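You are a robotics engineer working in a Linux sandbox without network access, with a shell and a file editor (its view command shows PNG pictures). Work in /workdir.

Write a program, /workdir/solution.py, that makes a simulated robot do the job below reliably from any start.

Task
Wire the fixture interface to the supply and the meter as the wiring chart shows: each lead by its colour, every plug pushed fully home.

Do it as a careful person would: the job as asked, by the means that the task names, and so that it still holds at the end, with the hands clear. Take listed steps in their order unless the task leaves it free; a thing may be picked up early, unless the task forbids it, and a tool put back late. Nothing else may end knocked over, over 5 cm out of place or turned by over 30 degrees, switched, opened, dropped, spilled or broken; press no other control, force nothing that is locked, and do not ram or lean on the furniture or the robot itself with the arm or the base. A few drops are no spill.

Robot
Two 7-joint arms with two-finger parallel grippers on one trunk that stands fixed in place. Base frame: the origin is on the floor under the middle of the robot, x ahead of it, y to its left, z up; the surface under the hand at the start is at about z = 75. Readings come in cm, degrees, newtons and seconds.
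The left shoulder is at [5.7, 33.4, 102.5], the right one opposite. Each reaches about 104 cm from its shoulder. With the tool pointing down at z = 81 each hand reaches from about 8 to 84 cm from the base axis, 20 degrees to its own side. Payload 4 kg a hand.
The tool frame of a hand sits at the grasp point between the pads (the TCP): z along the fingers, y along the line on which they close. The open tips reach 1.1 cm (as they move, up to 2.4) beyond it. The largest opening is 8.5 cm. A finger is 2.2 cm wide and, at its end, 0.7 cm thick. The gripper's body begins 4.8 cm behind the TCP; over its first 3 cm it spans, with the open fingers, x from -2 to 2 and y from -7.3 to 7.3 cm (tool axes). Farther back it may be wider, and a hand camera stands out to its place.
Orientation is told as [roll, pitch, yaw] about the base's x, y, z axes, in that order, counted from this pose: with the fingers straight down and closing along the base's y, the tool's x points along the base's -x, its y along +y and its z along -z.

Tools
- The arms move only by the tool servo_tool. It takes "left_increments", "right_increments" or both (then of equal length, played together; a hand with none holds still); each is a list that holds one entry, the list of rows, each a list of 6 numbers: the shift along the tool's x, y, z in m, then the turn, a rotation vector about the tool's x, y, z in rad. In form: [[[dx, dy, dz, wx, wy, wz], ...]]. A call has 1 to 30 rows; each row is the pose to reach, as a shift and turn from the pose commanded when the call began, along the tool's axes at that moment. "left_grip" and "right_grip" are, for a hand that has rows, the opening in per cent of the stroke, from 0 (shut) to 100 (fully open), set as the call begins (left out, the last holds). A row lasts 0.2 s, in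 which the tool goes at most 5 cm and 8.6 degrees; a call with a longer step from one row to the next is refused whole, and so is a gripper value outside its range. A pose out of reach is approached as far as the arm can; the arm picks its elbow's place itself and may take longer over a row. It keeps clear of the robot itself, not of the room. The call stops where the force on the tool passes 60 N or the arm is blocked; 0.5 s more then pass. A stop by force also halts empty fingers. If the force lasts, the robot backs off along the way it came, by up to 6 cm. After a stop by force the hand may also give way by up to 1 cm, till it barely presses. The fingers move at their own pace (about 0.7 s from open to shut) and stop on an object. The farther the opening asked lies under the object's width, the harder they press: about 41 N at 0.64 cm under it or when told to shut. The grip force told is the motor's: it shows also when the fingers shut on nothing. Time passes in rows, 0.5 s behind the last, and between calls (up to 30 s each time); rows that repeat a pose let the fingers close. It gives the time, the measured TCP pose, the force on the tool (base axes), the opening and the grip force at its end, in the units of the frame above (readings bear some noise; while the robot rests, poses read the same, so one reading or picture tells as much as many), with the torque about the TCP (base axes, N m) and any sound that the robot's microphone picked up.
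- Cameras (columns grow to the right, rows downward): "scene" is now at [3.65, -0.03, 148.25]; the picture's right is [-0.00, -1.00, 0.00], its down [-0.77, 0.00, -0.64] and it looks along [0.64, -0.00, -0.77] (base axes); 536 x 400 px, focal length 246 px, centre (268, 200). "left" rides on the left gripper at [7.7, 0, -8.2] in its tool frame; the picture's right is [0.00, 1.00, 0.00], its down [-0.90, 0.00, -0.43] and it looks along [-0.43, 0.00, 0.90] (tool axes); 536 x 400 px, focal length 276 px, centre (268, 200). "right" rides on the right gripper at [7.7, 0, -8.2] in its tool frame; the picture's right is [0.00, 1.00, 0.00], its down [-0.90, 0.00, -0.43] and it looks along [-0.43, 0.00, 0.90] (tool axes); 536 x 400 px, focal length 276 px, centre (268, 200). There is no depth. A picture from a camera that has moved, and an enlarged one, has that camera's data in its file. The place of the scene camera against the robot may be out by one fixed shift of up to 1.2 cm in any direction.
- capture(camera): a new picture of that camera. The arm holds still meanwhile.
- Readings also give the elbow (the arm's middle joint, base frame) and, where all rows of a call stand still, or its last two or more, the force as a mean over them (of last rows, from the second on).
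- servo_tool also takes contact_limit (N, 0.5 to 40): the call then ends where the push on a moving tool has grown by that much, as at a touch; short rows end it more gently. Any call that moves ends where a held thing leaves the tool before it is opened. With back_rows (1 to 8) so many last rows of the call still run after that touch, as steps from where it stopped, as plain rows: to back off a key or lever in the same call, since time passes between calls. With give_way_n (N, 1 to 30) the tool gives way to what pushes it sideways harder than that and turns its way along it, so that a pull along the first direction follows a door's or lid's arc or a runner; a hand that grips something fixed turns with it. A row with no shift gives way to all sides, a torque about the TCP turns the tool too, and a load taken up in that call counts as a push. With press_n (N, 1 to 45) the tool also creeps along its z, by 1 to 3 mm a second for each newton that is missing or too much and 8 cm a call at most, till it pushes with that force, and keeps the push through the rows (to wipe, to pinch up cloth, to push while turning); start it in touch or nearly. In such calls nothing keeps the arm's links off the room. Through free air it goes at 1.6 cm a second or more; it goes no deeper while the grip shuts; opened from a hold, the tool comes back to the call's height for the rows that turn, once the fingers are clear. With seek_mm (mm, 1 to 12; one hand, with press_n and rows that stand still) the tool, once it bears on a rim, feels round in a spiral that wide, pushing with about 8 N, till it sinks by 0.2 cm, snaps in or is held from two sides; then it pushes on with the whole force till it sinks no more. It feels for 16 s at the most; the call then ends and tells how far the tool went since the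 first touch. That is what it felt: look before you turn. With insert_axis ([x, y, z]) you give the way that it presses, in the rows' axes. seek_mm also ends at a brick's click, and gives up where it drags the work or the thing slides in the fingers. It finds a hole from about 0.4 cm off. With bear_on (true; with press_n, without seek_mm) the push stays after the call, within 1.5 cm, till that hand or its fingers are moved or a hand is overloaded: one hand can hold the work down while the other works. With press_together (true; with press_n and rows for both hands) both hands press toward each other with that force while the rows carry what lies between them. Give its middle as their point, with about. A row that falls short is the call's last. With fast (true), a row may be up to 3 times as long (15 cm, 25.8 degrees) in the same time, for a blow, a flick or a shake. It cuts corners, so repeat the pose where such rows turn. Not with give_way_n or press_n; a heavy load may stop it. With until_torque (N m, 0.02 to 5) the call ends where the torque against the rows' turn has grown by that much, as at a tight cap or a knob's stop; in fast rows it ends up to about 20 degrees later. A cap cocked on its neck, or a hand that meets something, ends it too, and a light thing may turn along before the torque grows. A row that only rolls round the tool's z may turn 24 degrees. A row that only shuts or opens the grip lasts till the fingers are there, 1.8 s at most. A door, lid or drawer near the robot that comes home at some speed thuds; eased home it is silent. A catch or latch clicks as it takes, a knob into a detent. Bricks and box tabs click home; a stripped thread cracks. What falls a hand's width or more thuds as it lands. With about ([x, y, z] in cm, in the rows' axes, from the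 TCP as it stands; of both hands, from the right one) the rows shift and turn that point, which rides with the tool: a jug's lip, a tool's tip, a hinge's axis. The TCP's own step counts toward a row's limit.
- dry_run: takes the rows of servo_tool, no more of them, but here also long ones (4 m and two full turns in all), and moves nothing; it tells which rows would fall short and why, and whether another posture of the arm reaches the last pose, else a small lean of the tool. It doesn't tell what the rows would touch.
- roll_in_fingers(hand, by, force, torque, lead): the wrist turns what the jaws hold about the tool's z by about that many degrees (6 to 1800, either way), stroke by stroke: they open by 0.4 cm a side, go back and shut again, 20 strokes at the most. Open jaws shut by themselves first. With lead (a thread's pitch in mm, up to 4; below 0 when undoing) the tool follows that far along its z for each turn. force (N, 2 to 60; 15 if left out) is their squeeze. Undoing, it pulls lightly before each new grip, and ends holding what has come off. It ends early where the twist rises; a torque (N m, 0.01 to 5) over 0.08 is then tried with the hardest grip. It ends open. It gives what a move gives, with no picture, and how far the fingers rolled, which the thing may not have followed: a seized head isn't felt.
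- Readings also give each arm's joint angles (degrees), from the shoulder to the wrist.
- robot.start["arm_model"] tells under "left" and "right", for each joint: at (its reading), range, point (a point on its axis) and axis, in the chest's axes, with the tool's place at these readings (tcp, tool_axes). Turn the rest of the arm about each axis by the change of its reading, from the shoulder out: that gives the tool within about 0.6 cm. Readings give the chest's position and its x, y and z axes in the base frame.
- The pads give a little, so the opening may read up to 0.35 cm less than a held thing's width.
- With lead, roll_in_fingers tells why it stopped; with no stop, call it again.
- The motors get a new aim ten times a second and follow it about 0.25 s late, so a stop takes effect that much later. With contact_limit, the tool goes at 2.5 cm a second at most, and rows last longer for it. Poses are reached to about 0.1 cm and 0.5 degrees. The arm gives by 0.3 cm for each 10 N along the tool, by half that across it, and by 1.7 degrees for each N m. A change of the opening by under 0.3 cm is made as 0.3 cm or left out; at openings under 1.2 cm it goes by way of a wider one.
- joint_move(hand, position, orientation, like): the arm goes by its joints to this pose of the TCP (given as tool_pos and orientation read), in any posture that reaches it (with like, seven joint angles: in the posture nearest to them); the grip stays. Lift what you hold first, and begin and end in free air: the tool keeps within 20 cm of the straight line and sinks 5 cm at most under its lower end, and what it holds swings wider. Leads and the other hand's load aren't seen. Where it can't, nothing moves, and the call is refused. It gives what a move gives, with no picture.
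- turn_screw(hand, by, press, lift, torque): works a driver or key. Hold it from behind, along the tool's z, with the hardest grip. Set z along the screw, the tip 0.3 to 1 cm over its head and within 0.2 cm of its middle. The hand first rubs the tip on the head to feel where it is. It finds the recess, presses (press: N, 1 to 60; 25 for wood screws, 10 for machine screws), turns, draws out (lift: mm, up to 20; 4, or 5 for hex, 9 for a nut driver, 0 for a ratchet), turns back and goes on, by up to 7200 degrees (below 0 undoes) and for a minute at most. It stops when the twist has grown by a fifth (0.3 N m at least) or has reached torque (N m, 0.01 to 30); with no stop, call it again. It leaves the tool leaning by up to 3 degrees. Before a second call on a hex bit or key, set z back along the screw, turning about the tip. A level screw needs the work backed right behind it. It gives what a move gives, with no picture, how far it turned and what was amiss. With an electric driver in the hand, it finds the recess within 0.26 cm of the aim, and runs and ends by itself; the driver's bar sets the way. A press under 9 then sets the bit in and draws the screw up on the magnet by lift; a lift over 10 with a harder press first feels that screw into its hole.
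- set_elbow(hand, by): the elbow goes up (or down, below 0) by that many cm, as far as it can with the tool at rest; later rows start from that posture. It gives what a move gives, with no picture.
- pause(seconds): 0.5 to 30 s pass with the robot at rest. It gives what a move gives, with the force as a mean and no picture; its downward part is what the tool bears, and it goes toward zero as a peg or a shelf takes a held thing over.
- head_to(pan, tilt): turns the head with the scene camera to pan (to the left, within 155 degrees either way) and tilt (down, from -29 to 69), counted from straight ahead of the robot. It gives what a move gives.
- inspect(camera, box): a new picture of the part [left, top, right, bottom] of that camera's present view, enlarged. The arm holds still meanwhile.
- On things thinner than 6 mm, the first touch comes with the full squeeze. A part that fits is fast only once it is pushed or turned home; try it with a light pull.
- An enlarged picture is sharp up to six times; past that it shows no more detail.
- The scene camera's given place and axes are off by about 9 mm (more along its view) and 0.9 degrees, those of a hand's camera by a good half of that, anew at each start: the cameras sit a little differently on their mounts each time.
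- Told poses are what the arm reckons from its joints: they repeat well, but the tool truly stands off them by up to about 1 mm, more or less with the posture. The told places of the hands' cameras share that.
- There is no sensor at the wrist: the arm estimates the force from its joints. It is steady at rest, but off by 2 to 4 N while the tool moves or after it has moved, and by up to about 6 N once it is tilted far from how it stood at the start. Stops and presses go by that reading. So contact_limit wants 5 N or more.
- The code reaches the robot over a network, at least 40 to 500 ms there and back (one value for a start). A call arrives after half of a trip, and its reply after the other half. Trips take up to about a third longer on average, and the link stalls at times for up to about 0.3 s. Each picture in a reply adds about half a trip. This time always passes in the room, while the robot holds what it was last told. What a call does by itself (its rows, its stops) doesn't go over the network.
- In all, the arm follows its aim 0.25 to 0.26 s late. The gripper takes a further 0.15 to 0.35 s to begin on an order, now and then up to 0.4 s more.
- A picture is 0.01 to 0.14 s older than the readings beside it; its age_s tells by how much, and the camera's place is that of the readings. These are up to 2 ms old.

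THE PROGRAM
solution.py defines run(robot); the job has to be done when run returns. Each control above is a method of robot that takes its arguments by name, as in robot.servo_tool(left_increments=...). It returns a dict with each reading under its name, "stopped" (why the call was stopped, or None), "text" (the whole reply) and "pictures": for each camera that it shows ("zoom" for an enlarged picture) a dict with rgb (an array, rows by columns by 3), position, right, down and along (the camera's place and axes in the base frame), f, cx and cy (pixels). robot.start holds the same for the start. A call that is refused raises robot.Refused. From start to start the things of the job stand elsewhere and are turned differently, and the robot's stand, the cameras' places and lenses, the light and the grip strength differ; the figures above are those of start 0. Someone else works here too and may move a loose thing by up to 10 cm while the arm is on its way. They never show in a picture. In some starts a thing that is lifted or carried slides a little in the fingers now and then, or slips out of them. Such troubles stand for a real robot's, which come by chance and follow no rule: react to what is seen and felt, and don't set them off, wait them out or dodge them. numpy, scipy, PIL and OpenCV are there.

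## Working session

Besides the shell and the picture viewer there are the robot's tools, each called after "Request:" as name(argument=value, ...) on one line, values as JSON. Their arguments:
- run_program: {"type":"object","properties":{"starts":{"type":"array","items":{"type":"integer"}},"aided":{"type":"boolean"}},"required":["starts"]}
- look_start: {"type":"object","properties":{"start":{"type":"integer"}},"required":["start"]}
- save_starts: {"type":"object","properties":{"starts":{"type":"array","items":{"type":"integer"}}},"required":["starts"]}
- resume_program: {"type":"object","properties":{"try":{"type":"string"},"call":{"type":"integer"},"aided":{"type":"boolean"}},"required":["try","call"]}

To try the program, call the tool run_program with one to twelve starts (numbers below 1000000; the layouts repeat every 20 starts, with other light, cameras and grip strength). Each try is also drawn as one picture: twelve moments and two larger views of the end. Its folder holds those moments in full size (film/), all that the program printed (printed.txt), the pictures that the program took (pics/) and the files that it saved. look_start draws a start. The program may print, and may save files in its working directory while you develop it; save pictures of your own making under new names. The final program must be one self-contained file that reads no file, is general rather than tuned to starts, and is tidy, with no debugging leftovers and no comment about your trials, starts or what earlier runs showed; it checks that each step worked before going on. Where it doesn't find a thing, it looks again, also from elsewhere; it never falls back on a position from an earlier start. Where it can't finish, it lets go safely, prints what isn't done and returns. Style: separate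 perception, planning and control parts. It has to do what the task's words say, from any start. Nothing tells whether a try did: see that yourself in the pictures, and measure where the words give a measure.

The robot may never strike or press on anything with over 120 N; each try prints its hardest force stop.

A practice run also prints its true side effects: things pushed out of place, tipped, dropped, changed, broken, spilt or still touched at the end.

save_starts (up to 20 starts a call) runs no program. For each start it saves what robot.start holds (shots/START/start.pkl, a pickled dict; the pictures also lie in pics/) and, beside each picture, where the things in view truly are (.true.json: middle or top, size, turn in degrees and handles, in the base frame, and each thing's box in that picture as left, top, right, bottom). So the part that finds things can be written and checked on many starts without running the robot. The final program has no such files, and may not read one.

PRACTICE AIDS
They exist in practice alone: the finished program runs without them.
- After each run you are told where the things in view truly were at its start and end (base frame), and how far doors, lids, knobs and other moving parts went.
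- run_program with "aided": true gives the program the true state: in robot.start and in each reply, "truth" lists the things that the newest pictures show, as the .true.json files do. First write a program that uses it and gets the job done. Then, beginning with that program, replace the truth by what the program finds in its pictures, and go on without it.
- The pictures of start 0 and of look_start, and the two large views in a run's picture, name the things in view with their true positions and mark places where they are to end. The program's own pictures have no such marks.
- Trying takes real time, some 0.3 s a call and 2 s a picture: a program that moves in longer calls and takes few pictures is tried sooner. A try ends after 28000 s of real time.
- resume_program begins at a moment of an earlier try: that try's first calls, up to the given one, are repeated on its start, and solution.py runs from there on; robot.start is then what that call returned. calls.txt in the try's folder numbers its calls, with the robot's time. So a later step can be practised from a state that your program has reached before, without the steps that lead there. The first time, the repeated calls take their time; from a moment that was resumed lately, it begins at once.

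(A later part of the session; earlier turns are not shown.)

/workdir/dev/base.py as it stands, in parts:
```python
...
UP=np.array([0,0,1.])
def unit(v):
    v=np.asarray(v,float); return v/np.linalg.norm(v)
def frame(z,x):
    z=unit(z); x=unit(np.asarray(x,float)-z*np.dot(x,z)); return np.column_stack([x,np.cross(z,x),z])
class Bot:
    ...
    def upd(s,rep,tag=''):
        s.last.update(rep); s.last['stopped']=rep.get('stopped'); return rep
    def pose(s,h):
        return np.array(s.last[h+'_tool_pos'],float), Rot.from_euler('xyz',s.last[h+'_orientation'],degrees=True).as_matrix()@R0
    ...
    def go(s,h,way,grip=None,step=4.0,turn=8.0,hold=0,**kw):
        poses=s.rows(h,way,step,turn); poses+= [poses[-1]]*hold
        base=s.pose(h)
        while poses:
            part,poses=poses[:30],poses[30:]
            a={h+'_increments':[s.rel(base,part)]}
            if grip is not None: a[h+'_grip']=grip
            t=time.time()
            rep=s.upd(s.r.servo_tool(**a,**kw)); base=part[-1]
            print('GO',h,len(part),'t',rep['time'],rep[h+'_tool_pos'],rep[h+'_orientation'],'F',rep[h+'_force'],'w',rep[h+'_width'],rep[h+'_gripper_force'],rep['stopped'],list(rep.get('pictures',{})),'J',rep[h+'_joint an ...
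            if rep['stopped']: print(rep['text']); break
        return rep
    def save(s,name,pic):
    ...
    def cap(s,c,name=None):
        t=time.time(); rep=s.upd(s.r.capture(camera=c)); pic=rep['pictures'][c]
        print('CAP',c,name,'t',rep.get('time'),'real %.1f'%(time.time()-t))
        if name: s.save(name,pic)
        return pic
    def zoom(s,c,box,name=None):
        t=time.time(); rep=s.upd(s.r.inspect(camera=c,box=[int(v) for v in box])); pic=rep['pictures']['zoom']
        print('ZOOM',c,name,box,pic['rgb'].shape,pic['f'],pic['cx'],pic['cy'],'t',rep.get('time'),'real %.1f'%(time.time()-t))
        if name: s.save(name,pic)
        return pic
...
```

View /workdir/tmp/a.png

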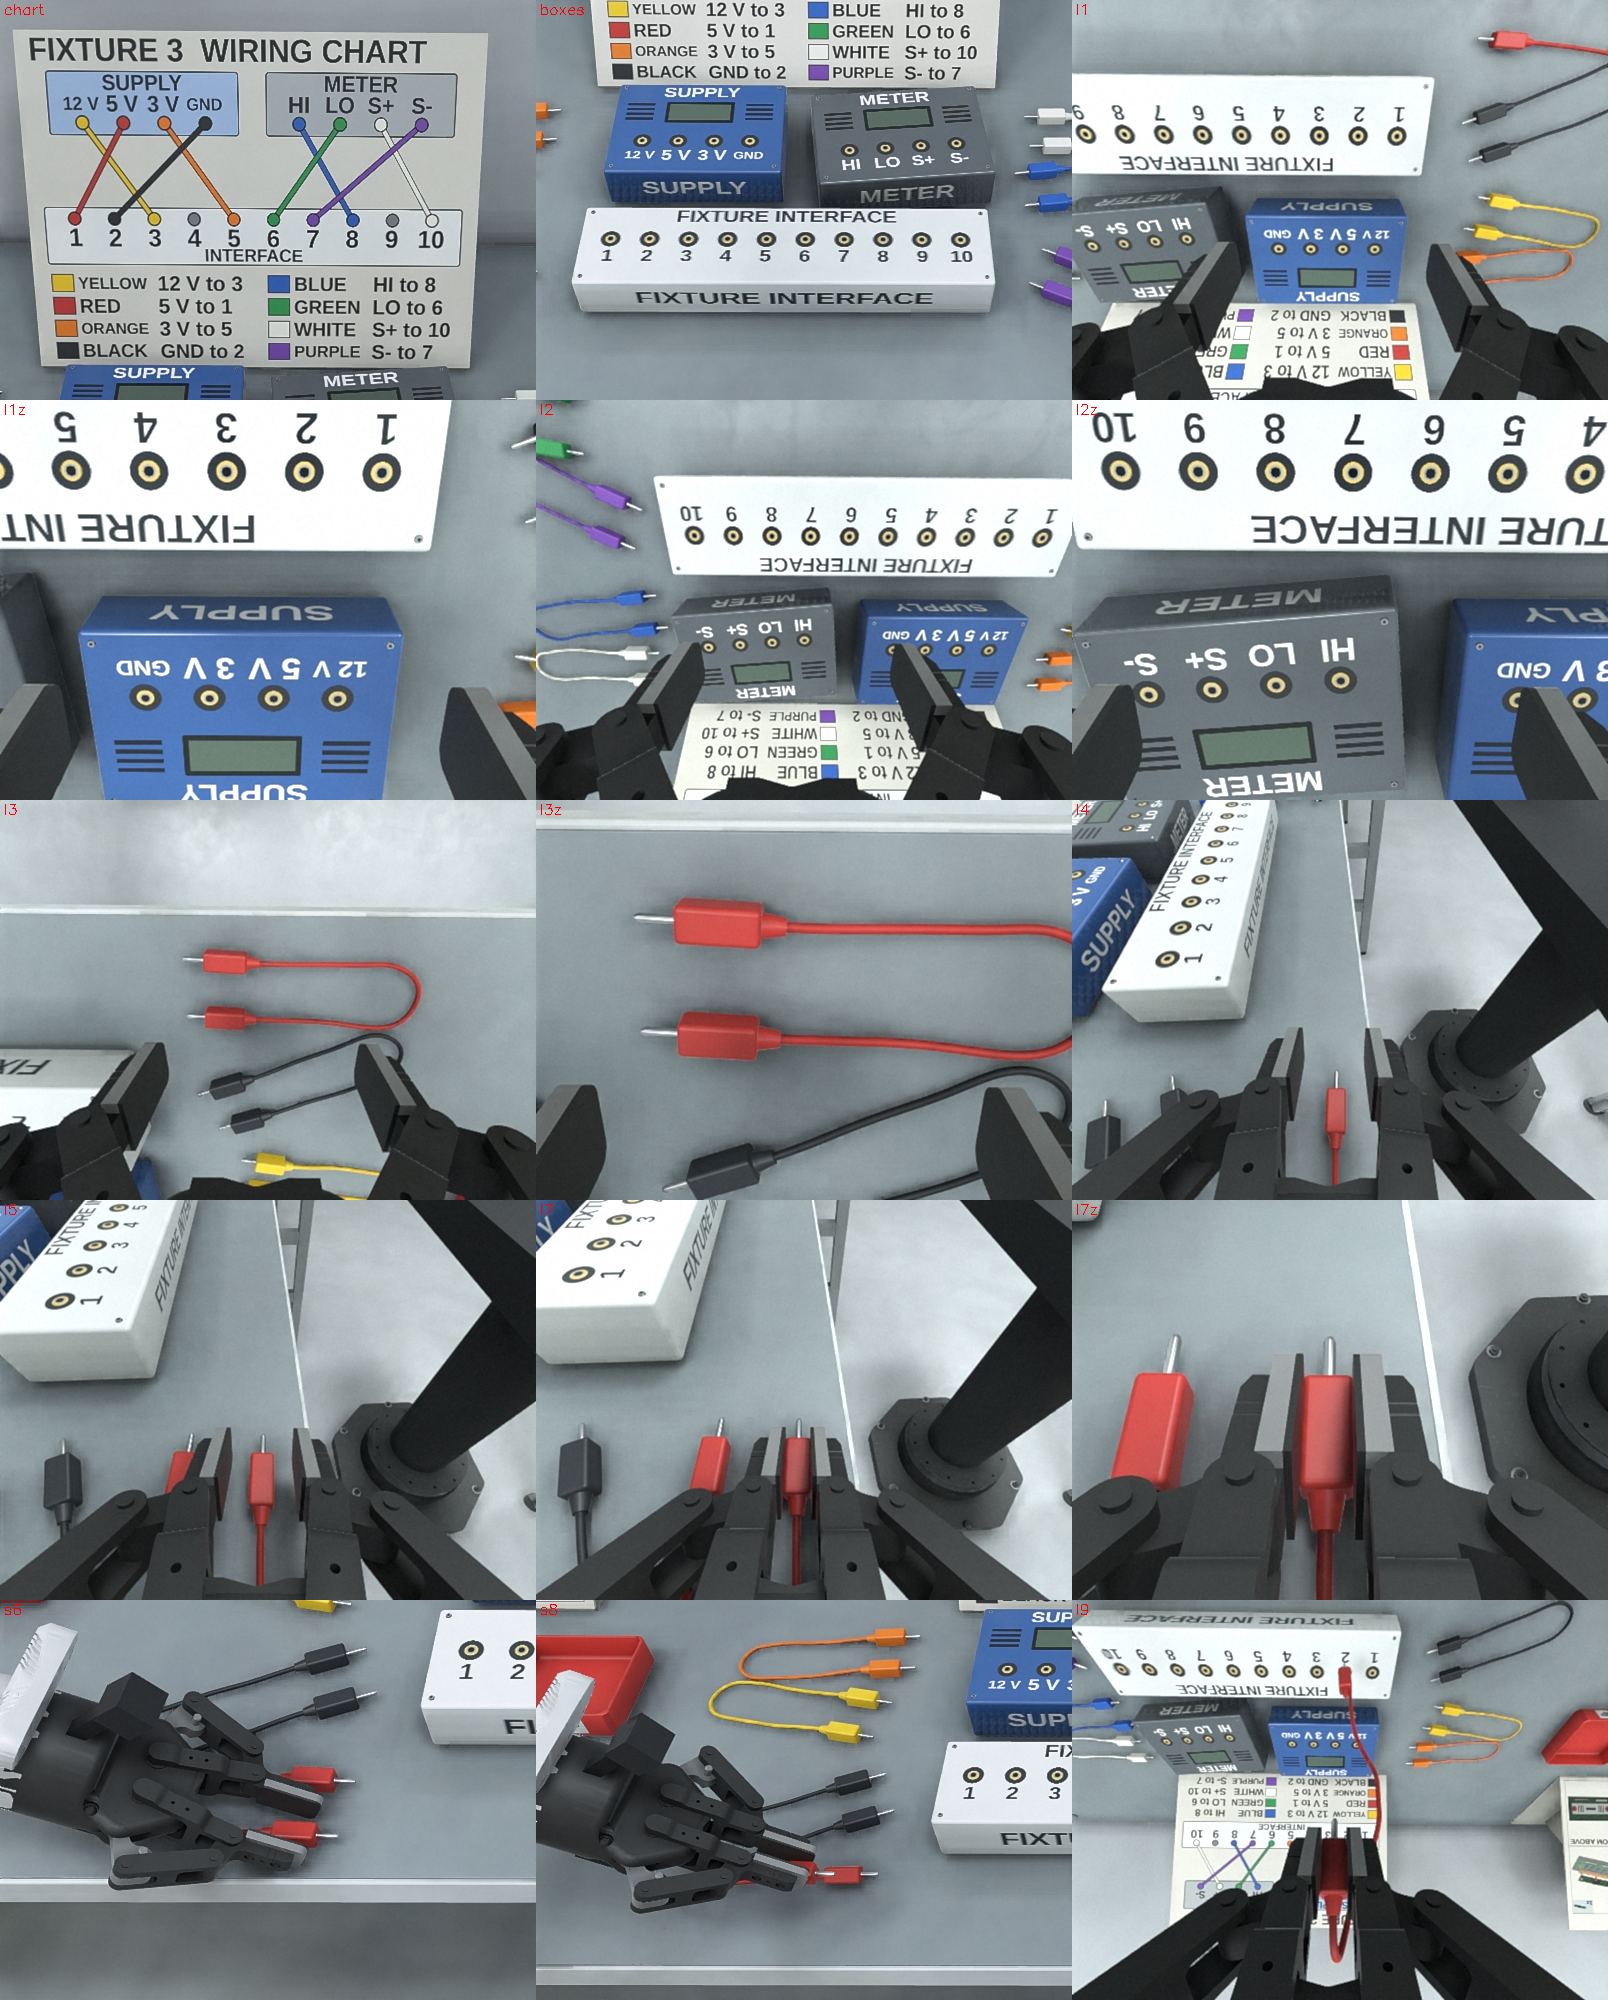

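```bash
cd /workdir; cat > tmp/g.py <<'E'
import pickle,numpy as np
def L(n): return pickle.load(open(f'runs/002_start0/{n}.pkl','rb'))['pic']
def ray(p,uv):
    d=p['along']+p['right']*(uv[0]-p['cx'])/p['f']+p['down']*(uv[1]-p['cy'])/p['f']; return p['position'],d/np.linalg.norm(d)
def tri(*obs):
    A=np.zeros((3,3));b=np.zeros(3)
    for n,uv in obs:
        o,d=ray(L(n),uv);M=np.eye(3)-np.outer(d,d);A+=M;b+=M@o
    return np.linalg.solve(A,b).round(2)
def on(n,uv,z):
    o,d=ray(L(n),uv); return (o+d*(z-o[2])/d[2]).round(2)
print('s1',tri(('l1',(325,136)),('l2',(506,138))))
print('s5',tri(('l1',(169,135)),('l2',(355,137))))
print('s9',tri(('l1',(14,134)),('l2',(197,136))))
print('12V',tri(('l1',(302,249)),('l2',(453,251))))
print('GND',tri(('l1',(207,249)),('l2',(358,250))))
print('HI',tri(('l1',(115,240)),('l2',(268,240))))
print('S-',tri(('l1',(22,247)),('l2',(173,247))))
print('ifc corners',tri(('l1',(362,78)),('l2',(548,80))), [on('l2',u,79.5) for u in [(118,76),(138,173),(521,176)]])
print('supply',[on('l1',u,80) for u in [(174,217),(334,217),(326,304),(183,304)]])
print('chart 5V',tri(('l9',(241,287)),('chart',(123,122))),tri(('l9',(156,286)),('chart',(422,124))), tri(('l9',(122,243)),('chart',(432,221))), tri(('l1',(325,316)),('chart',(65,351))))
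print('plug',[on('l3z',u,75.65) for u in [(98,117),(140,119),(228,124),(252,127)]],[on('l3z',u,76.3) for u in [(139,119),(226,124)]])
E
python3 tmp/g.py; python3 - <<'E'
import json,glob,numpy as np
for i in range(20):
    t=json.load(open(f'/workdir/shots/{i}/pics/000_scene.true.json'))['things']
    print(i,[(x['name'][:3],x['centre'][:2],int(x['yaw'])) for x in t if 'plug' in x['name']][::2])
E
```

```text
s1 [59.79 19.06 78.93]
s5 [59.58  5.55 79.43]
s9 [59.62 -8.21 78.87]
12V [71.69 17.65 79.18]
GND [71.65  7.59 79.13]
HI [70.56 -1.95 78.97]
S- [ 71.47 -12.07  78.91]
ifc corners [55.16 22.07 77.48] [array([ 54.85, -13.73,  79.5 ]), array([ 62.91, -13.8 ,  79.5 ]), array([63.22, 21.25, 79.5 ])]
supply [array([67.24,  5.02, 80.  ]), array([67.26, 20.39, 80.  ]), array([78.6 , 20.66, 80.  ]), array([78.57,  4.37, 80.  ])]
chart 5V [ 82.04  13.27 101.03] [103.25 -10.01  91.6 ] [ 86.92 -10.5   90.24] [ 21.12   5.38 132.83]
plug [array([47.29, 26.79, 75.65]), array([47.35, 28.08, 75.65]), array([47.51, 30.8 , 75.65]), array([47.61, 31.54, 75.65])] [array([47.15, 28.21, 76.3 ]), array([47.3 , 30.79, 76.3 ])]
0 [('yel', [67.6, 32.4], 169), ('red', [47.6, 29.2], 177), ('ora', [75.6, 30.3], -176), ('bla', [58.2, 28.9], -159), ('blu', [67.5, -20.8], 7)]
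1 [('yel', [57.3, 32.4], 156), ('red', [39.0, 31.8], 177), ('ora', [67.6, 30.2], -175), ('bla', [48.4, 28.0], -177), ('blu', [58.1, -22.6], -12)]
2 [('yel', [66.1, 23.1], -168), ('red', [49.0, 21.3], 178), ('ora', [82.6, 17.6], -159), ('bla', [56.8, 16.3], -174), ('blu', [68.1, -28.7], -8)]
3 [('yel', [60.7, 17.7], 177), ('red', [43.2, 12.5], 177), ('ora', [69.4, 21.1], -162), ('bla', [52.8, 21.1], -169), ('blu', [61.4, -33.6], 22)]
4 [('yel', [58.5, 25.9], -179), ('red', [40.0, 22.9], 168), ('ora', [65.8, 24.4], 178), ('bla', [50.1, 26.6], -167), ('blu', [56.7, -27.1], 18)]
5 [('yel', [51.5, 23.8], 167), ('red', [36.0, 23.7], 169), ('ora', [64.1, 18.7], -150), ('bla', [43.7, 22.5], -178), ('blu', [51.2, -30.7], -7)]
6 [('yel', [67.3, 32.1], -160), ('red', [51.0, 31.8], 171), ('ora', [76.3, 29.1], 172), ('bla', [58.8, 28.2], -176), ('blu', [68.1, -21.5], -9)]
7 [('yel', [66.2, 18.2], 176), ('red', [50.7, 17.5], 156), ('ora', [76.8, 16.9], 173), ('bla', [59.1, 11.3], -179), ('blu', [67.8, -38.0], 12)]
8 [('yel', [67.6, 23.1], 169), ('red', [47.1, 14.5], 174), ('ora', [75.1, 24.2], 179), ('bla', [57.4, 27.8], 155), ('blu', [66.1, -24.5], -3)]
9 [('yel', [51.7, 22.4], 176), ('red', [32.8, 25.9], 166), ('ora', [69.8, 19.2], -160), ('bla', [43.5, 26.3], -165), ('blu', [52.0, -28.8], -10)]
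10 [('yel', [62.1, 31.5], 169), ('red', [45.0, 29.3], 149), ('ora', [75.6, 28.7], 179), ('bla', [53.3, 30.7], 173), ('blu', [61.3, -24.5], -19)]
11 [('yel', [50.8, 20.5], -175), ('red', [32.8, 19.1], 175), ('ora', [60.9, 19.4], -165), ('bla', [41.5, 19.4], 167), ('blu', [52.9, -33.4], 3)]
12 [('yel', [62.0, 19.9], -170), ('red', [43.5, 20.8], -156), ('ora', [70.7, 19.1], -179), ('bla', [53.9, 16.9], -169), ('blu', [61.5, -29.9], -5)]
13 [('yel', [56.4, 23.0], 173), ('red', [40.8, 18.1], -162), ('ora', [67.6, 22.2], 162), ('bla', [48.7, 16.4], -177), ('blu', [56.2, -31.2], 0)]
14 [('yel', [58.1, 28.1], 167), ('red', [38.5, 23.6], -153), ('ora', [66.0, 27.5], 171), ('bla', [49.1, 27.4], 167), ('blu', [56.0, -28.9], 10)]
15 [('yel', [51.8, 29.9], 162), ('red', [32.9, 23.4], 163), ('ora', [63.2, 32.0], 177), ('bla', [41.6, 28.7], -177), ('blu', [52.7, -25.4], 14)]
16 [('yel', [53.6, 27.6], -180), ('red', [34.0, 28.3], -164), ('ora', [63.8, 29.2], -175), ('bla', [44.0, 27.7], 171), ('blu', [51.3, -20.9], 12)]
17 [('yel', [56.7, 17.6], -174), ('red', [37.4, 11.9], 180), ('ora', [65.7, 15.7], -163), ('bla', [45.3, 16.2], -178), ('blu', [56.9, -35.3], -14)]
18 [('yel', [60.9, 21.7], 174), ('red', [44.8, 23.4], -162), ('ora', [69.8, 28.9], 159), ('bla', [53.5, 22.9], -180), ('blu', [62.6, -28.8], -4)]
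19 [('yel', [67.0, 19.7], -150), ('red', [48.7, 20.1], 161), ('ora', [76.7, 22.4], -151), ('bla', [58.4, 21.7], -174), ('blu', [68.2, -30.5], 7)]
```

```bash
cd /workdir; cat >> dev/base.py <<'E'
def lean(az,t):
    """hand leans toward azimuth az by t degrees, camera on the under side"""
    a=np.radians(az); t=np.radians(t); h=np.array([np.cos(a),np.sin(a),0])
    return frame(-h*np.sin(t)-UP*np.cos(t),h)
def plugs(b,col):
    rep=b.upd(b.r.capture(camera='scene'))
    return [t for t in rep['truth'] if t['name']==col+' patch plug']
E
cat > dev/e2.py <<'E'
def watch(b,col,n):
    for i in range(n):
        P=plugs(b,col); print('  ',[(p['centre'],p.get('yaw'),p.get('tilt')) for p in P])
    return P
def run(robot):
    b=Bot(robot)
    c=np.array([67.5,-20.8,75.65]); yaw=7
    Q=lean(-90+yaw,10)
    g=c-Q[:,2]*1.75
    b.go('right',[(g+[0,0,12],Q)],grip=35)
    b.cap('right','a1')
    b.go('right',[(g+[0,0,1.5],Q)])
    b.go('right',[(g+[0,0,-0.5],Q)],step=0.3,contact_limit=6)
    p,_=b.pose('right'); b.go('right',[(p+[0,0,0.4],Q)])
    b.go('right',[(None,None)],grip=0,hold=3)
    b.cap('right','a2')
    b.go('right',[(p+[0,-2,20],Q),([52,-8,118],lean(-90,20))],step=2)
    P=watch(b,'blue',14)
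    b.cap('scene','a3')
    b.upd(robot.pause(seconds=3))
    P=watch(b,'blue',5)
    low=np.array(min((p['centre'] for p in P),key=lambda c:c[2]))
    t=28
    Ql=lean(140,t); h=-unit(Ql[:,2]*[1,1,0])
    g=low+[0,0,0.6]-Ql[:,2]*1.5
    b.go('left',[(g+h*10,Ql)],grip=50)
    b.cap('left','a4'); b.cap('right','a4r')
    b.go('left',[(g+h*4,Ql)])
    b.cap('left','a5'); b.zoom('left',[134,100,402,300],'a5z')
    b.go('left',[(g,Ql)],step=1)
    b.cap('left','a6'); watch(b,'blue',1)
    b.go('left',[(None,None)],grip=0,hold=3)
    b.cap('left','a7'); watch(b,'blue',1)
    b.go('right',[([52,-16,112],lean(-90,30))],step=2)
    b.go('left',[([52,-5,108],Ql)],step=2)
    b.go('right',[([53,-12,93],lean(-90,40))],step=2)
    b.cap('scene','a8'); b.cap('left','a8l');  b.cap('right','a8r')
    b.go('right',[(None,None)],grip=60,hold=3)
    watch(b,'blue',3)
    b.go('right',[([53,-18,93],lean(-90,t))],step=2)
    watch(b,'blue',12)
    b.upd(robot.pause(seconds=3))
    P=watch(b,'blue',3)
    b.cap('scene','a9'); b.cap('left','a9l');  b.cap('right','a9r')
    low=np.array(min((p['centre'] for p in P),key=lambda c:c[2]))
    Qr=lean(-80,t); h=-unit(Qr[:,2]*[1,1,0])
    g=low+[0,0,0.6]-Qr[:,2]*1.5
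    b.go('right',[(g+h*4,Qr)],grip=50)
    b.cap('right','b0')
    b.go('right',[(g,Qr)],step=1)
    b.cap('right','b1'); watch(b,'blue',1)
    b.go('right',[(None,None)],grip=0,hold=3)
    b.cap('right','b2'); watch(b,'blue',1)
    b.cap('scene','b3')
E
cat dev/base.py dev/e2.py > solution.py
```

```text
(no output)
```

Request:
run_program(starts=[0], aided=true)

```text
start 0: the program ran to its end; ended at 60 s after 82 calls; force stops 2, the hardest at 60 N; side effects: none; picture: runs/003_start0/film.png
truly, at the start (base frame, cm): yellow patch lead middle [71.4, 40.5, 75.3]; yellow patch plug middle [67.6, 32.4, 75.6], turned 169.0 degrees; yellow patch plug middle [71.8, 31.6, 75.6], turned 169.0 degrees; red patch lead middle [50.2, 37.8, 75.3]; red patch plug middle [47.6, 29.2, 75.6], turned 177.0 degrees; red patch plug middle [51.8, 29.0, 75.6], turned 177.0 degrees; orange patch lead middle [77.1, 39.1, 75.3]; orange patch plug middle [75.6, 30.3, 75.6], turned -176.0 degrees; orange patch plug middle [79.8, 30.6, 75.6], turned -176.0 degrees; black patch lead middle [57.0, 37.7, 75.3]; black patch plug middle [58.2, 28.9, 75.6], turned -159.0 degrees; black patch plug middle [62.1, 30.4, 75.6], turned -159.0 degrees; blue patch lead middle [70.7, -29.2, 75.3]; blue patch plug middle [67.5, -20.8, 75.6], turned 7.0 degrees; blue patch plug middle [71.6, -20.3, 75.6], turned 7.0 degrees; green patch lead middle [49.1, -32.2, 75.4]
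truly, at the end (base frame, cm): yellow patch lead middle [71.4, 40.5, 75.3]; yellow patch plug middle [67.6, 32.4, 75.6], turned 169.0 degrees; yellow patch plug middle [71.8, 31.6, 75.6], turned 169.0 degrees; red patch lead middle [50.2, 37.8, 75.3]; red patch plug middle [47.6, 29.2, 75.6], turned 177.0 degrees; red patch plug middle [51.8, 29.0, 75.6], turned 177.0 degrees; orange patch lead middle [77.1, 39.1, 75.3]; orange patch plug middle [75.6, 30.3, 75.6], turned -176.0 degrees; orange patch plug middle [79.8, 30.6, 75.6], turned -176.0 degrees; black patch lead middle [57.0, 37.7, 75.3]; black patch plug middle [58.2, 28.9, 75.6], turned -159.0 degrees; black patch plug middle [62.1, 30.4, 75.6], turned -159.0 degrees; blue patch lead middle [70.7, -29.2, 75.3]; blue patch plug middle [67.5, -20.8, 75.6], turned 7.0 degrees; blue patch plug middle [71.6, -20.3, 75.6], turned 7.0 degrees; green patch lead middle [49.1, -32.2, 75.4]
ne [] J [-14.6, 82.9, -126.7, 77.9, 88.1, 117.6, 175.4] real 0.5
CAP scene a8 t None real 0.4
CAP left a8l t None real 0.4
CAP right a8r t None real 0.5
GO right 4 t 42.4 [57.35, -17.43, 97.2] [2.5, -9.5, 61.9] F [-0.7, -0.9, 0.2] w 5.15 0.0 None [] J [-14.6, 82.9, -126.6, 77.9, 88.1, 117.6, 175.4] real 0.7
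   [([67.5, -20.8, 75.6], 7.0, 90), ([71.6, -20.3, 75.6], 7.0, 90)]
   [([67.5, -20.8, 75.6], 7.0, 90), ([71.6, -20.3, 75.6], 7.0, 90)]
   [([67.5, -20.8, 75.6], 7.0, 90), ([71.6, -20.3, 75.6], 7.0, 90)]
GO right 5 t 44.2 [57.19, -17.54, 97.1] [2.6, -9.9, 62.4] F [-1.8, -0.4, 0.2] w 5.15 0.0 None [] J [-15.0, 83.2, -126.8, 78.5, 87.8, 117.3, 175.6] real 0.4
   [([67.5, -20.8, 75.6], 7.0, 90), ([71.6, -20.3, 75.6], 7.0, 90)]
   [([67.5, -20.8, 75.6], 7.0, 90), ([71.6, -20.3, 75.6], 7.0, 90)]
   [([67.5, -20.8, 75.6], 7.0, 90), ([71.6, -20.3, 75.6], 7.0, 90)]
   [([67.5, -20.8, 75.6], 7.0, 90), ([71.6, -20.3, 75.6], 7.0, 90)]
   [([67.5, -20.8, 75.6], 7.0, 90), ([71.6, -20.3, 75.6], 7.0, 90)]
   [([67.5, -20.8, 75.6], 7.0, 90), ([71.6, -20.3, 75.6], 7.0, 90)]
   [([67.5, -20.8, 75.6], 7.0, 90), ([71.6, -20.3, 75.6], 7.0, 90)]
   [([67.5, -20.8, 75.6], 7.0, 90), ([71.6, -20.3, 75.6], 7.0, 90)]
   [([67.5, -20.8, 75.6], 7.0, 90), ([71.6, -20.3, 75.6], 7.0, 90)]
   [([67.5, -20.8, 75.6], 7.0, 90), ([71.6, -20.3, 75.6], 7.0, 90)]
   [([67.5, -20.8, 75.6], 7.0, 90), ([71.6, -20.3, 75.6], 7.0, 90)]
   [([67.5, -20.8, 75.6], 7.0, 90), ([71.6, -20.3, 75.6], 7.0, 90)]
   [([67.5, -20.8, 75.6], 7.0, 90), ([71.6, -20.3, 75.6], 7.0, 90)]
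   [([67.5, -20.8, 75.6], 7.0, 90), ([71.6, -20.3, 75.6], 7.0, 90)]
   [([67.5, -20.8, 75.6], 7.0, 90), ([71.6, -20.3, 75.6], 7.0, 90)]
CAP scene a9 t None real 0.5
CAP left a9l t None real 0.5
CAP right a9r t None real 0.4
GO right 6 t 54.8 [57.18, -17.52, 97.0] [2.6, -9.9, 62.4] F [-0.7, -0.4, 0.6] w 4.24 0.1 None [] J [-15.1, 83.3, -126.8, 78.6, 87.9, 117.2, 175.6] real 0.5
CAP right b0 t None real 0.4
GO right 23 t 56.0 [57.19, -17.59, 96.93] [2.9, -10.4, 62.3] F [-0.5, -0.8, 0.5] w 4.24 0.0 None [] J [-15.5, 83.6, -127.0, 79.0, 87.8, 116.9, 175.7] real 0.4
CAP right b1 t None real 0.4
   [([67.5, -20.8, 75.6], 7.0, 90), ([71.6, -20.3, 75.6], 7.0, 90)]
GO right 4 t 58.8 [57.16, -17.6, 96.83] [2.9, -10.4, 62.3] F [-0.6, 0.7, 0.0] w 0.0 33.0 None [] J [-15.5, 83.6, -126.9, 79.0, 87.8, 116.9, 175.7] real 0.8
CAP right b2 t None real 0.5
   [([67.5, -20.8, 75.6], 7.0, 90), ([71.6, -20.3, 75.6], 7.0, 90)]
CAP scene b3 t None real 0.5
```

```bash
cd /workdir; grep -E "^GO|^stopped" runs/003_start0/printed.txt | cut -c1-330 | head -20
```

```text
GO right 13 t 3.4 [58.55, -17.47, 97.44] [2.1, -6.1, 58.7] F [-2.2, -1.4, -0.2] w 2.99 0.0 None [] J [-13.2, 79.9, -122.0, 72.6, 87.4, 117.2, 175.3] real 1.3
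GO right 6 t 4.6 [58.5, -17.47, 97.29] [2.3, -6.5, 58.7] F [-1.0, -1.5, -0.2] w 2.99 0.0 None [] J [-13.5, 80.2, -122.1, 73.0, 87.2, 116.8, 175.2] real 0.4
GO right 30 t 5.8 [58.51, -17.48, 96.98] [2.3, -6.5, 59.2] F [-0.6, -0.3, 1.7] w 2.99 0.0 None [] J [-13.3, 81.0, -122.9, 73.3, 88.1, 117.4, 175.6] real 0.5
GO right 30 t 7.0 [58.45, -17.6, 96.72] [1.9, -6.7, 59.2] F [-0.7, -1.2, -0.2] w 2.99 0.0 None [] J [-13.7, 81.2, -122.7, 74.4, 88.2, 116.9, 175.2] real 0.6
GO right 16 t 8.1 [58.35, -17.6, 96.43] [1.9, -6.7, 59.7] F [-1.5, -1.0, 0.3] w 2.99 0.1 None [] J [-13.8, 81.5, -122.6, 74.9, 88.2, 116.7, 175.4] real 0.4
GO right 5 t 9.0 [58.35, -17.7, 96.43] [1.9, -6.7, 59.7] F [-0.7, -0.3, -0.2] w 2.99 0.0 None [] J [-14.0, 81.5, -122.6, 75.0, 88.1, 116.8, 175.5] real 0.3
GO right 4 t 11.1 [58.35, -17.7, 96.42] [1.9, -6.7, 59.7] F [-0.7, -0.3, -0.1] w 0.0 32.7 None [] J [-14.0, 81.5, -122.6, 75.0, 88.1, 116.8, 175.5] real 0.6
GO right 18 t 12.3 [58.17, -17.74, 96.65] [1.8, -6.7, 59.8] F [-0.7, -0.4, -0.4] w 0.0 33.0 None [] J [-14.0, 81.3, -122.7, 75.2, 87.8, 116.9, 175.2] real 0.4
GO left 14 t 25.4 [57.26, -7.86, 82.32] [-1.4, -22.9, -33.4] F [-0.9, 1.5, 3.1] w 4.24 0.1 stopped in row 14 (left hand): the force on the tool passed its limit at 60 N (the readings are from after the stop); the commanded pose is now the measured one [] J [15.0, 54.6, -44.3, 85.2, 61.8, 39.9, 130.2] real 1.6
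stopped in row 14 (left hand): the force on the tool passed its limit at 60 N (the readings are from after the stop); the commanded pose is now the measured one
GO left 4 t 27.7 [64.05, -15.06, 78.82] [0.3, -26.6, -38.3] F [0.3, 1.4, 0.3] w 4.63 0.1 stopped in row 4 (left hand): the force on the tool passed its limit at 60 N (the readings are from after the stop); the commanded pose is now the measured one [] J [21.6, 66.2, -43.6, 65.7, 63.3, 41.8, 140.6] real 0.9
stopped in row 4 (left hand): the force on the tool passed its limit at 60 N (the readings are from after the stop); the commanded pose is now the measured one
GO left 7 t 29.8 [65.2, -18.16, 78.39] [-0.2, -28.1, -39.2] F [-5.1, 3.1, 1.2] w 4.84 0.0 None [] J [24.1, 69.4, -44.4, 59.2, 62.8, 42.4, 144.0] real 0.8
GO left 4 t 32.6 [65.43, -18.01, 78.36] [0.0, -28.0, -39.5] F [-1.2, 1.5, -0.7] w 0.0 33.1 None [] J [23.9, 69.6, -44.6, 58.8, 62.7, 42.6, 144.8] real 0.9
GO right 9 t 34.1 [57.64, -17.62, 97.44] [1.7, -8.2, 61.1] F [-0.3, -2.4, 0.1] w 0.0 32.6 None [] J [-14.4, 81.4, -124.7, 76.8, 87.7, 117.3, 175.2] real 0.5
GO left 18 t 38.4 [51.9, -5.09, 107.99] [0.3, -28.0, -40.0] F [-0.5, -0.2, 1.9] w 0.0 32.9 None [] J [2.5, 32.7, -63.9, 80.9, 43.2, 59.4, 149.8] real 1.9
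GO right 6 t 39.3 [57.34, -17.43, 97.18] [2.5, -9.5, 61.9] F [-0.5, -0.9, 0.1] w 0.0 32.9 None [] J [-14.6, 82.9, -126.7, 77.9, 88.1, 117.6, 175.4] real 0.5
GO right 4 t 42.4 [57.35, -17.43, 97.2] [2.5, -9.5, 61.9] F [-0.7, -0.9, 0.2] w 5.15 0.0 None [] J [-14.6, 82.9, -126.6, 77.9, 88.1, 117.6, 175.4] real 0.7
GO right 5 t 44.2 [57.19, -17.54, 97.1] [2.6, -9.9, 62.4] F [-1.8, -0.4, 0.2] w 5.15 0.0 None [] J [-15.0, 83.2, -126.8, 78.5, 87.8, 117.3, 175.6] real 0.4
GO right 6 t 54.8 [57.18, -17.52, 97.0] [2.6, -9.9, 62.4] F [-0.7, -0.4, 0.6] w 4.24 0.1 None [] J [-15.1, 83.3, -126.8, 78.6, 87.9, 117.2, 175.6] real 0.5
```

```bash
cd /workdir; cat > dev/kin.py <<'E'
class Kin:
    def __init__(s,start,h):
        m=start['arm_model'][h]; c=np.array(start['chest position']); A=np.array(start['chest axes']).T
        s.at=np.array(m['at']); s.rng=np.array(m['range']); s.pt=np.array(m['point'])@A.T+c; s.ax=np.array(m['axis'])@A.T
        s.ax/=np.linalg.norm(s.ax,axis=1)[:,None]
        s.tcp=A@np.array(m['tcp'])+c; s.Q=Rot.from_matrix(A@np.array(m['tool_axes']).T).as_matrix()
    def fk(s,q):
        Rs=Rot.from_rotvec(s.ax*np.radians(q-s.at)[:,None]).as_matrix()
        R=np.eye(3); t=np.zeros(3); P=[];A=[]
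        for i in range(7):
            P.append(R@s.pt[i]+t); A.append(R@s.ax[i])
            t=t+R@(s.pt[i]-Rs[i]@s.pt[i]); R=R@Rs[i]
        return R@s.tcp+t,R@s.Q,np.array(P),np.array(A)
    def ik(s,p,Q,q0,it=80):
        q=np.array(q0,float)
        for _ in range(it):
            p1,Q1,P,A=s.fk(q)
            e=np.r_[(p-p1)/30,Rot.from_matrix(Q@Q1.T).as_rotvec()]
            if np.linalg.norm(e)<1e-3: break
            J=np.vstack([np.cross(A,p1-P).T/30,A.T])
            d=J.T@np.linalg.solve(J@J.T+1e-3*np.eye(6),e)
            q=np.clip(q+np.degrees(d)*min(1,0.3/np.abs(d).max()),s.rng[:,0],s.rng[:,1])
        return q,np.linalg.norm(e)
E
cat > tmp/k.py <<'E'
exec(open('dev/base.py').read()); exec(open('dev/kin.py').read())
np.set_printoptions(suppress=True,precision=0,linewidth=200)
s=pickle.load(open('shots/0/start.pkl','rb'))
K=Kin(s,'left')
p,Q,P,A=K.fk(np.array([-19.9, 16.7, -63.9, 98.1, 41.3, 56.5, 121.7])); print(p.round(2),Q.round(2))
print(np.linalg.norm(P[1]-P[3]),np.linalg.norm(P[3]-P[5]),np.linalg.norm(P[5]-p))
for name,pos in [('12V',(72,19,82)),('GND',(72,-6,82)),('12Vn',(54,14,82)),('GNDn',(54,-2,82)),('air',(50,8,92))]:
  for az in (90,110,130,150,180):
    for seed in ([-20,50,-30,70,0,60,-140],[-20,50,-30,70,0,60,140]):
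        q,e=K.ik(np.array(pos,float),lean(az,28),seed)
        print(name,az,q,round(e,3),end='   |  ')
    print()
E
python3 tmp/k.py
```

```text
[ 52.  15. 108.] [[-1. -0.  0.]
 [-0.  1. -0.]
 [-0. -0. -1.]]
42.08858607222621 31.43990341059472 30.95010473143731
12V 90 [-14.  68. -42.  51.  11.  66. -98.] 0.0   |  12V 90 [ -17.   97. -123.   51.   93.   96.  175.] 1.09   |  
12V 110 [ -16.   61.  -37.   67.    8.   47. -116.] 0.0   |  12V 110 [ -23.   97. -115.   66.   92.   85.  175.] 0.603   |  
12V 130 [ -13.   55.  -29.   78.    6.   32. -136.] 0.0   |  12V 130 [-28.  88. -97.  77.  89.  69. 175.] 0.095   |  
12V 150 [  -3.   49.  -17.   86.    4.   21. -159.] 0.0   |  12V 150 [-12.  53. -34.  85.  37.  25. 175.] 0.001   |  
12V 180 [  28.   48.   22.   88.  -25.   20. -175.] 0.001   |  12V 180 [ 11.  47.  -7.  87.  34.  22. 137.] 0.0   |  
GND 90 [  12.   75.  -38.   31.   12.   67. -114.] 0.0   |  GND 90 [  10.   91. -117.   31.   92.   85.  175.] 0.968   |  
GND 110 [  12.   66.  -31.   51.   10.   48. -136.] 0.0   |  GND 110 [   3.   91. -106.   50.   93.   75.  175.] 0.404   |  
GND 130 [  18.   60.  -19.   61.    8.   35. -160.] 0.0   |  GND 130 [  6.  69. -55.  60.  56.  45. 175.] 0.001   |  
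GND 150 [  33.   57.    6.   64.   -9.   31. -175.] 0.001   |  GND 150 [ 21.  59. -23.  64.  34.  34. 158.] 0.0   |  
GND 180 [  63.   85.   96.   58.  -86.   70. -175.] 0.162   |  GND 180 [ 34.  60.  -6.  56.  32.  44. 124.] 0.0   |  
12Vn 90 [ -21.   52.  -44.   97.    9.   36. -106.] 0.0   |  12Vn 90 [ -25.  106. -123.   97.   92.   99.  175.] 0.478   |  
12Vn 110 [ -18.   46.  -39.  107.    6.   20. -123.] 0.0   |  12Vn 110 [-34.  85. -95. 107.  85.  65. 175.] 0.034   |  
12Vn 130 [  -9.   39.  -29.  115.    2.    7. -143.] 0.0   |  12Vn 130 [-15.  42. -38. 115.  46.  10. 175.] 0.001   |  
12Vn 150 [  11.   34.  -10.  120.   -2.   -1. -165.] 0.001   |  12Vn 150 [ 12.  34.  -9. 120.  33.  -1. 159.] 0.0   |  
12Vn 180 [  49.   36.   27.  119.  -35.    4. -175.] 0.001   |  12Vn 180 [ 43.  35.  19. 118.  36.   4. 115.] 0.001   |  
GNDn 90 [   1.   53.  -40.   89.   10.   33. -122.] 0.0   |  GNDn 90 [  -9.   97. -111.   88.   92.   83.  175.] 0.31   |  
GNDn 110 [   7.   47.  -31.   98.    7.   19. -142.] 0.0   |  GNDn 110 [ -7.  59. -59.  97.  61.  32. 175.] 0.001   |  
GNDn 130 [  22.   41.  -15.  104.    3.    9. -164.] 0.0   |  GNDn 130 [ 16.  43. -24. 104.  35.  11. 167.] 0.0   |  
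GNDn 150 [  44.   40.    9.  105.  -14.    8. -175.] 0.001   |  GNDn 150 [ 36.  40.  -3. 105.  36.   9. 138.] 0.0   |  
GNDn 180 [  83.   60.   66.  100.  -64.   37. -175.] 0.001   |  GNDn 180 [ 52.  42.   9.  98.  35.  24. 103.] 0.0   |  
air 90 [ -17.   39.  -49.   98.    4.   43. -114.] 0.0   |  air 90 [ -10.  101. -140.   98.   92.  112.  175.] 0.211   |  
air 110 [ -14.   32.  -43.  107.    1.   29. -132.] 0.0   |  air 110 [-29.  59. -88. 107.  63.  52. 175.] 0.001   |  
air 130 [  -1.   25.  -30.  113.    1.   19. -155.] 0.0   |  air 130 [-14.  31. -51. 113.  34.  23. 175.] 0.001   |  
air 150 [  31.   20.    2.  116.   -4.   16. -175.] 0.001   |  air 150 [ 10.  22. -25. 116.  33.  18. 150.] 0.0   |  
air 180 [  86.   37.   70.  113.  -44.   32. -175.] 0.001   |  air 180 [ 36.  23.  -6. 112.  42.  30. 105.] 0.0   |  
```

```bash
cd /workdir; python3 - <<'E'
s=open('dev/base.py').read()
s=s.replace("            if rep['stopped']: print(rep['text']); break\n","""            if rep['stopped']: print('STOP',rep['stopped']); break
            if not kw and np.linalg.norm(s.pose(h)[0]-base[0])>1: print(rep['text']); raise RuntimeError('short')
""")
open('dev/base.py','w').write(s)
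E
cat > dev/e2.py <<'E'
def watch(b,col,n):
    for i in range(n):
        P=plugs(b,col); print('  ',[(p['centre'],p.get('yaw'),p.get('tilt')) for p in P])
    return P
def run(robot):
    b=Bot(robot); col='black'
    c=np.array([58.2,28.9,75.65]); yaw=-159
    b.go('left',[([55,30,100],lean(270,0)),(None,lean(0,0)),(None,lean(90,0))],grip=35)
    Q=lean(yaw+270,10)
    g=c-Q[:,2]*1.75
    b.go('left',[(g+[0,0,12],Q)],grip=35)
    b.cap('left','a1')
    b.go('left',[(g+[0,0,1.5],Q)])
    b.go('left',[(g+[0,0,-0.5],Q)],step=0.3,contact_limit=6)
    p,_=b.pose('left'); b.go('left',[(p+[0,0,0.4],Q)])
    b.go('left',[(None,None)],grip=0,hold=3)
    b.cap('left','a2')
    b.go('right',[([35,-20,105],lean(200,28))])
    b.go('left',[(p+[0,2,20],Q),([52,8,118],lean(90,20))],step=2)
    P=watch(b,col,14)
    b.cap('scene','a3')
    b.upd(robot.pause(seconds=3))
    P=watch(b,col,5)
    low=np.array(min((p['centre'] for p in P),key=lambda c:c[2])); assert low[2]>85
    t=28
    Ql=lean(200,t); h=-unit(Ql[:,2]*[1,1,0])
    g=low+[0,0,0.6]-Ql[:,2]*1.5
    b.go('right',[(g+h*10,Ql)],grip=50)
    b.cap('right','a4'); b.cap('left','a4r')
    b.go('right',[(g+h*4,Ql)])
    b.cap('right','a5'); b.zoom('right',[134,100,402,300],'a5z')
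    b.go('right',[(g,Ql)],step=1)
    b.cap('right','a6'); watch(b,col,1)
    b.go('right',[(None,None)],grip=0,hold=3)
    b.cap('right','a7'); watch(b,col,1)
    b.go('left',[([52,20,112],lean(90,30))],step=2)
    b.go('right',[([52,8,108],Ql)],step=2)
    b.go('left',[([54,15,93],lean(90,40))],step=2)
    b.cap('scene','a8'); b.cap('right','a8l');  b.cap('left','a8r')
    b.go('left',[(None,None)],grip=60,hold=3)
    watch(b,col,3)
    b.go('left',[([54,21,93],lean(90,t))],step=2)
    watch(b,col,12)
    b.upd(robot.pause(seconds=3))
    P=watch(b,col,3)
    b.cap('scene','a9'); b.cap('right','a9l');  b.cap('left','a9r')
    low=np.array(min((p['centre'] for p in P),key=lambda c:c[2])); assert low[2]>82
    Qr=lean(90,t); h=-unit(Qr[:,2]*[1,1,0])
    g=low+[0,0,0.6]-Qr[:,2]*1.5
    b.go('left',[(g+h*4,Qr)],grip=50)
    b.cap('left','b0')
    b.go('left',[(g,Qr)],step=1)
    b.cap('left','b1'); watch(b,col,1)
    b.go('left',[(None,None)],grip=0,hold=3)
    b.cap('left','b2'); watch(b,col,1)
    b.cap('scene','b3')
E
cat dev/base.py dev/e2.py > solution.py
```

```text
(no output)
```

Request:
run_program(starts=[0], aided=true)

```text
start 0: the program crashed; ended at 67 s after 74 calls; force stops 0; side effects: none; picture: runs/004_start0/film.png
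truly, at the start (base frame, cm): yellow patch lead middle [71.4, 40.5, 75.3]; yellow patch plug middle [67.6, 32.4, 75.6], turned 169.0 degrees; yellow patch plug middle [71.8, 31.6, 75.6], turned 169.0 degrees; red patch lead middle [50.2, 37.8, 75.3]; red patch plug middle [47.6, 29.2, 75.6], turned 177.0 degrees; red patch plug middle [51.8, 29.0, 75.6], turned 177.0 degrees; orange patch lead middle [77.1, 39.1, 75.3]; orange patch plug middle [75.6, 30.3, 75.6], turned -176.0 degrees; orange patch plug middle [79.8, 30.6, 75.6], turned -176.0 degrees; black patch lead middle [57.0, 37.7, 75.3]; black patch plug middle [58.2, 28.9, 75.6], turned -159.0 degrees; black patch plug middle [62.1, 30.4, 75.6], turned -159.0 degrees; blue patch lead middle [70.7, -29.2, 75.3]; blue patch plug middle [67.5, -20.8, 75.6], turned 7.0 degrees; blue patch plug middle [71.6, -20.3, 75.6], turned 7.0 degrees; green patch lead middle [49.1, -32.2, 75.4]
truly, at the end (base frame, cm): yellow patch lead middle [71.4, 40.5, 75.3]; yellow patch plug middle [67.6, 32.4, 75.6], turned 169.0 degrees; yellow patch plug middle [71.8, 31.6, 75.6], turned 169.0 degrees; red patch lead middle [50.2, 37.8, 75.3]; red patch plug middle [47.6, 29.2, 75.6], turned 177.0 degrees; red patch plug middle [51.6, 29.0, 75.6], turned 175.0 degrees; orange patch lead middle [77.1, 39.1, 75.3]; orange patch plug middle [75.6, 30.3, 75.6], turned -176.0 degrees; orange patch plug middle [79.8, 30.6, 75.6], turned -176.0 degrees; black patch lead middle [41.4, 21.1, 74.1]; black patch plug middle [48.0, 18.8, 75.6], turned -79.0 degrees; black patch plug middle [51.3, 22.9, 75.7], turned -88.0 degrees; blue patch lead middle [70.7, -29.2, 75.3]; blue patch plug middle [67.5, -20.8, 75.6], turned 7.0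 degrees; blue patch plug middle [71.6, -20.3, 75.6], turned 7.0 degrees; green patch lead middle [49.1, -32.2, 75.4]
, 108.01] [-0.2, -27.8, 20.2] F [0.9, -3.7, -1.5] w 0.0 29.3 None [] J [28.3, 28.4, -33.3, 74.1, 35.5, 61.7, 133.2] real 2.0
GO left 10 t 51.7 [54.02, 15.04, 92.99] [-0.1, -40.2, -89.7] F [-1.9, -0.5, 1.5] w 1.27 41.0 None [] J [-7.3, 35.3, -7.3, 95.3, -43.3, 59.1, -62.8] real 2.2
CAP scene a8 t None real 0.5
CAP right a8l t None real 0.4
CAP left a8r t None real 0.5
GO left 4 t 54.9 [54.02, 14.92, 93.01] [-0.1, -40.2, -89.8] F [-1.8, 0.1, 1.5] w 5.07 0.1 None [] J [-7.1, 35.2, -7.2, 95.3, -43.3, 59.0, -62.9] real 1.2
   [([48.0, 18.8, 75.6], -79.0, 90), ([51.3, 22.9, 75.7], -88.0, 90)]
   [([48.0, 18.8, 75.6], -79.0, 90), ([51.3, 22.9, 75.7], -88.0, 90)]
   [([48.0, 18.8, 75.6], -79.0, 90), ([51.3, 22.9, 75.7], -88.0, 90)]
GO left 4 t 57.3 [54.04, 21.07, 93.06] [0.2, -28.0, -90.3] F [-0.9, -0.6, 1.2] w 5.07 0.0 None [] J [-3.8, 31.8, -0.8, 92.8, -31.9, 61.0, -69.5] real 0.5
   [([48.0, 18.8, 75.6], -79.0, 90), ([51.3, 22.9, 75.7], -88.0, 90)]
   [([48.0, 18.8, 75.6], -79.0, 90), ([51.3, 22.9, 75.7], -88.0, 90)]
   [([48.0, 18.8, 75.6], -79.0, 90), ([51.3, 22.9, 75.7], -88.0, 90)]
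   [([48.0, 18.8, 75.6], -79.0, 90), ([51.3, 22.9, 75.7], -88.0, 90)]
   [([48.0, 18.8, 75.6], -79.0, 90), ([51.3, 22.9, 75.7], -88.0, 90)]
   [([48.0, 18.8, 75.6], -79.0, 90), ([51.3, 22.9, 75.7], -88.0, 90)]
   [([48.0, 18.8, 75.6], -79.0, 90), ([51.3, 22.9, 75.7], -88.0, 90)]
   [([48.0, 18.8, 75.6], -79.0, 90), ([51.3, 22.9, 75.7], -88.0, 90)]
   [([48.0, 18.8, 75.6], -79.0, 90), ([51.3, 22.9, 75.7], -88.0, 90)]
   [([48.0, 18.8, 75.6], -79.0, 90), ([51.3, 22.9, 75.7], -88.0, 90)]
   [([48.0, 18.8, 75.6], -79.0, 90), ([51.3, 22.9, 75.7], -88.0, 90)]
   [([48.0, 18.8, 75.6], -79.0, 90), ([51.3, 22.9, 75.7], -88.0, 90)]
   [([48.0, 18.8, 75.6], -79.0, 90), ([51.3, 22.9, 75.7], -88.0, 90)]
   [([48.0, 18.8, 75.6], -79.0, 90), ([51.3, 22.9, 75.7], -88.0, 90)]
   [([48.0, 18.8, 75.6], -79.0, 90), ([51.3, 22.9, 75.7], -88.0, 90)]
CAP scene a9 t None real 0.3
CAP right a9l t None real 0.3
CAP left a9r t None real 0.3
Traceback (most recent call last):
  File "solution.py", line 111, in run
    low=np.array(min((p['centre'] for p in P),key=lambda c:c[2])); assert low[2]>82
                                                                          ^^^^^^^^^
AssertionError
```

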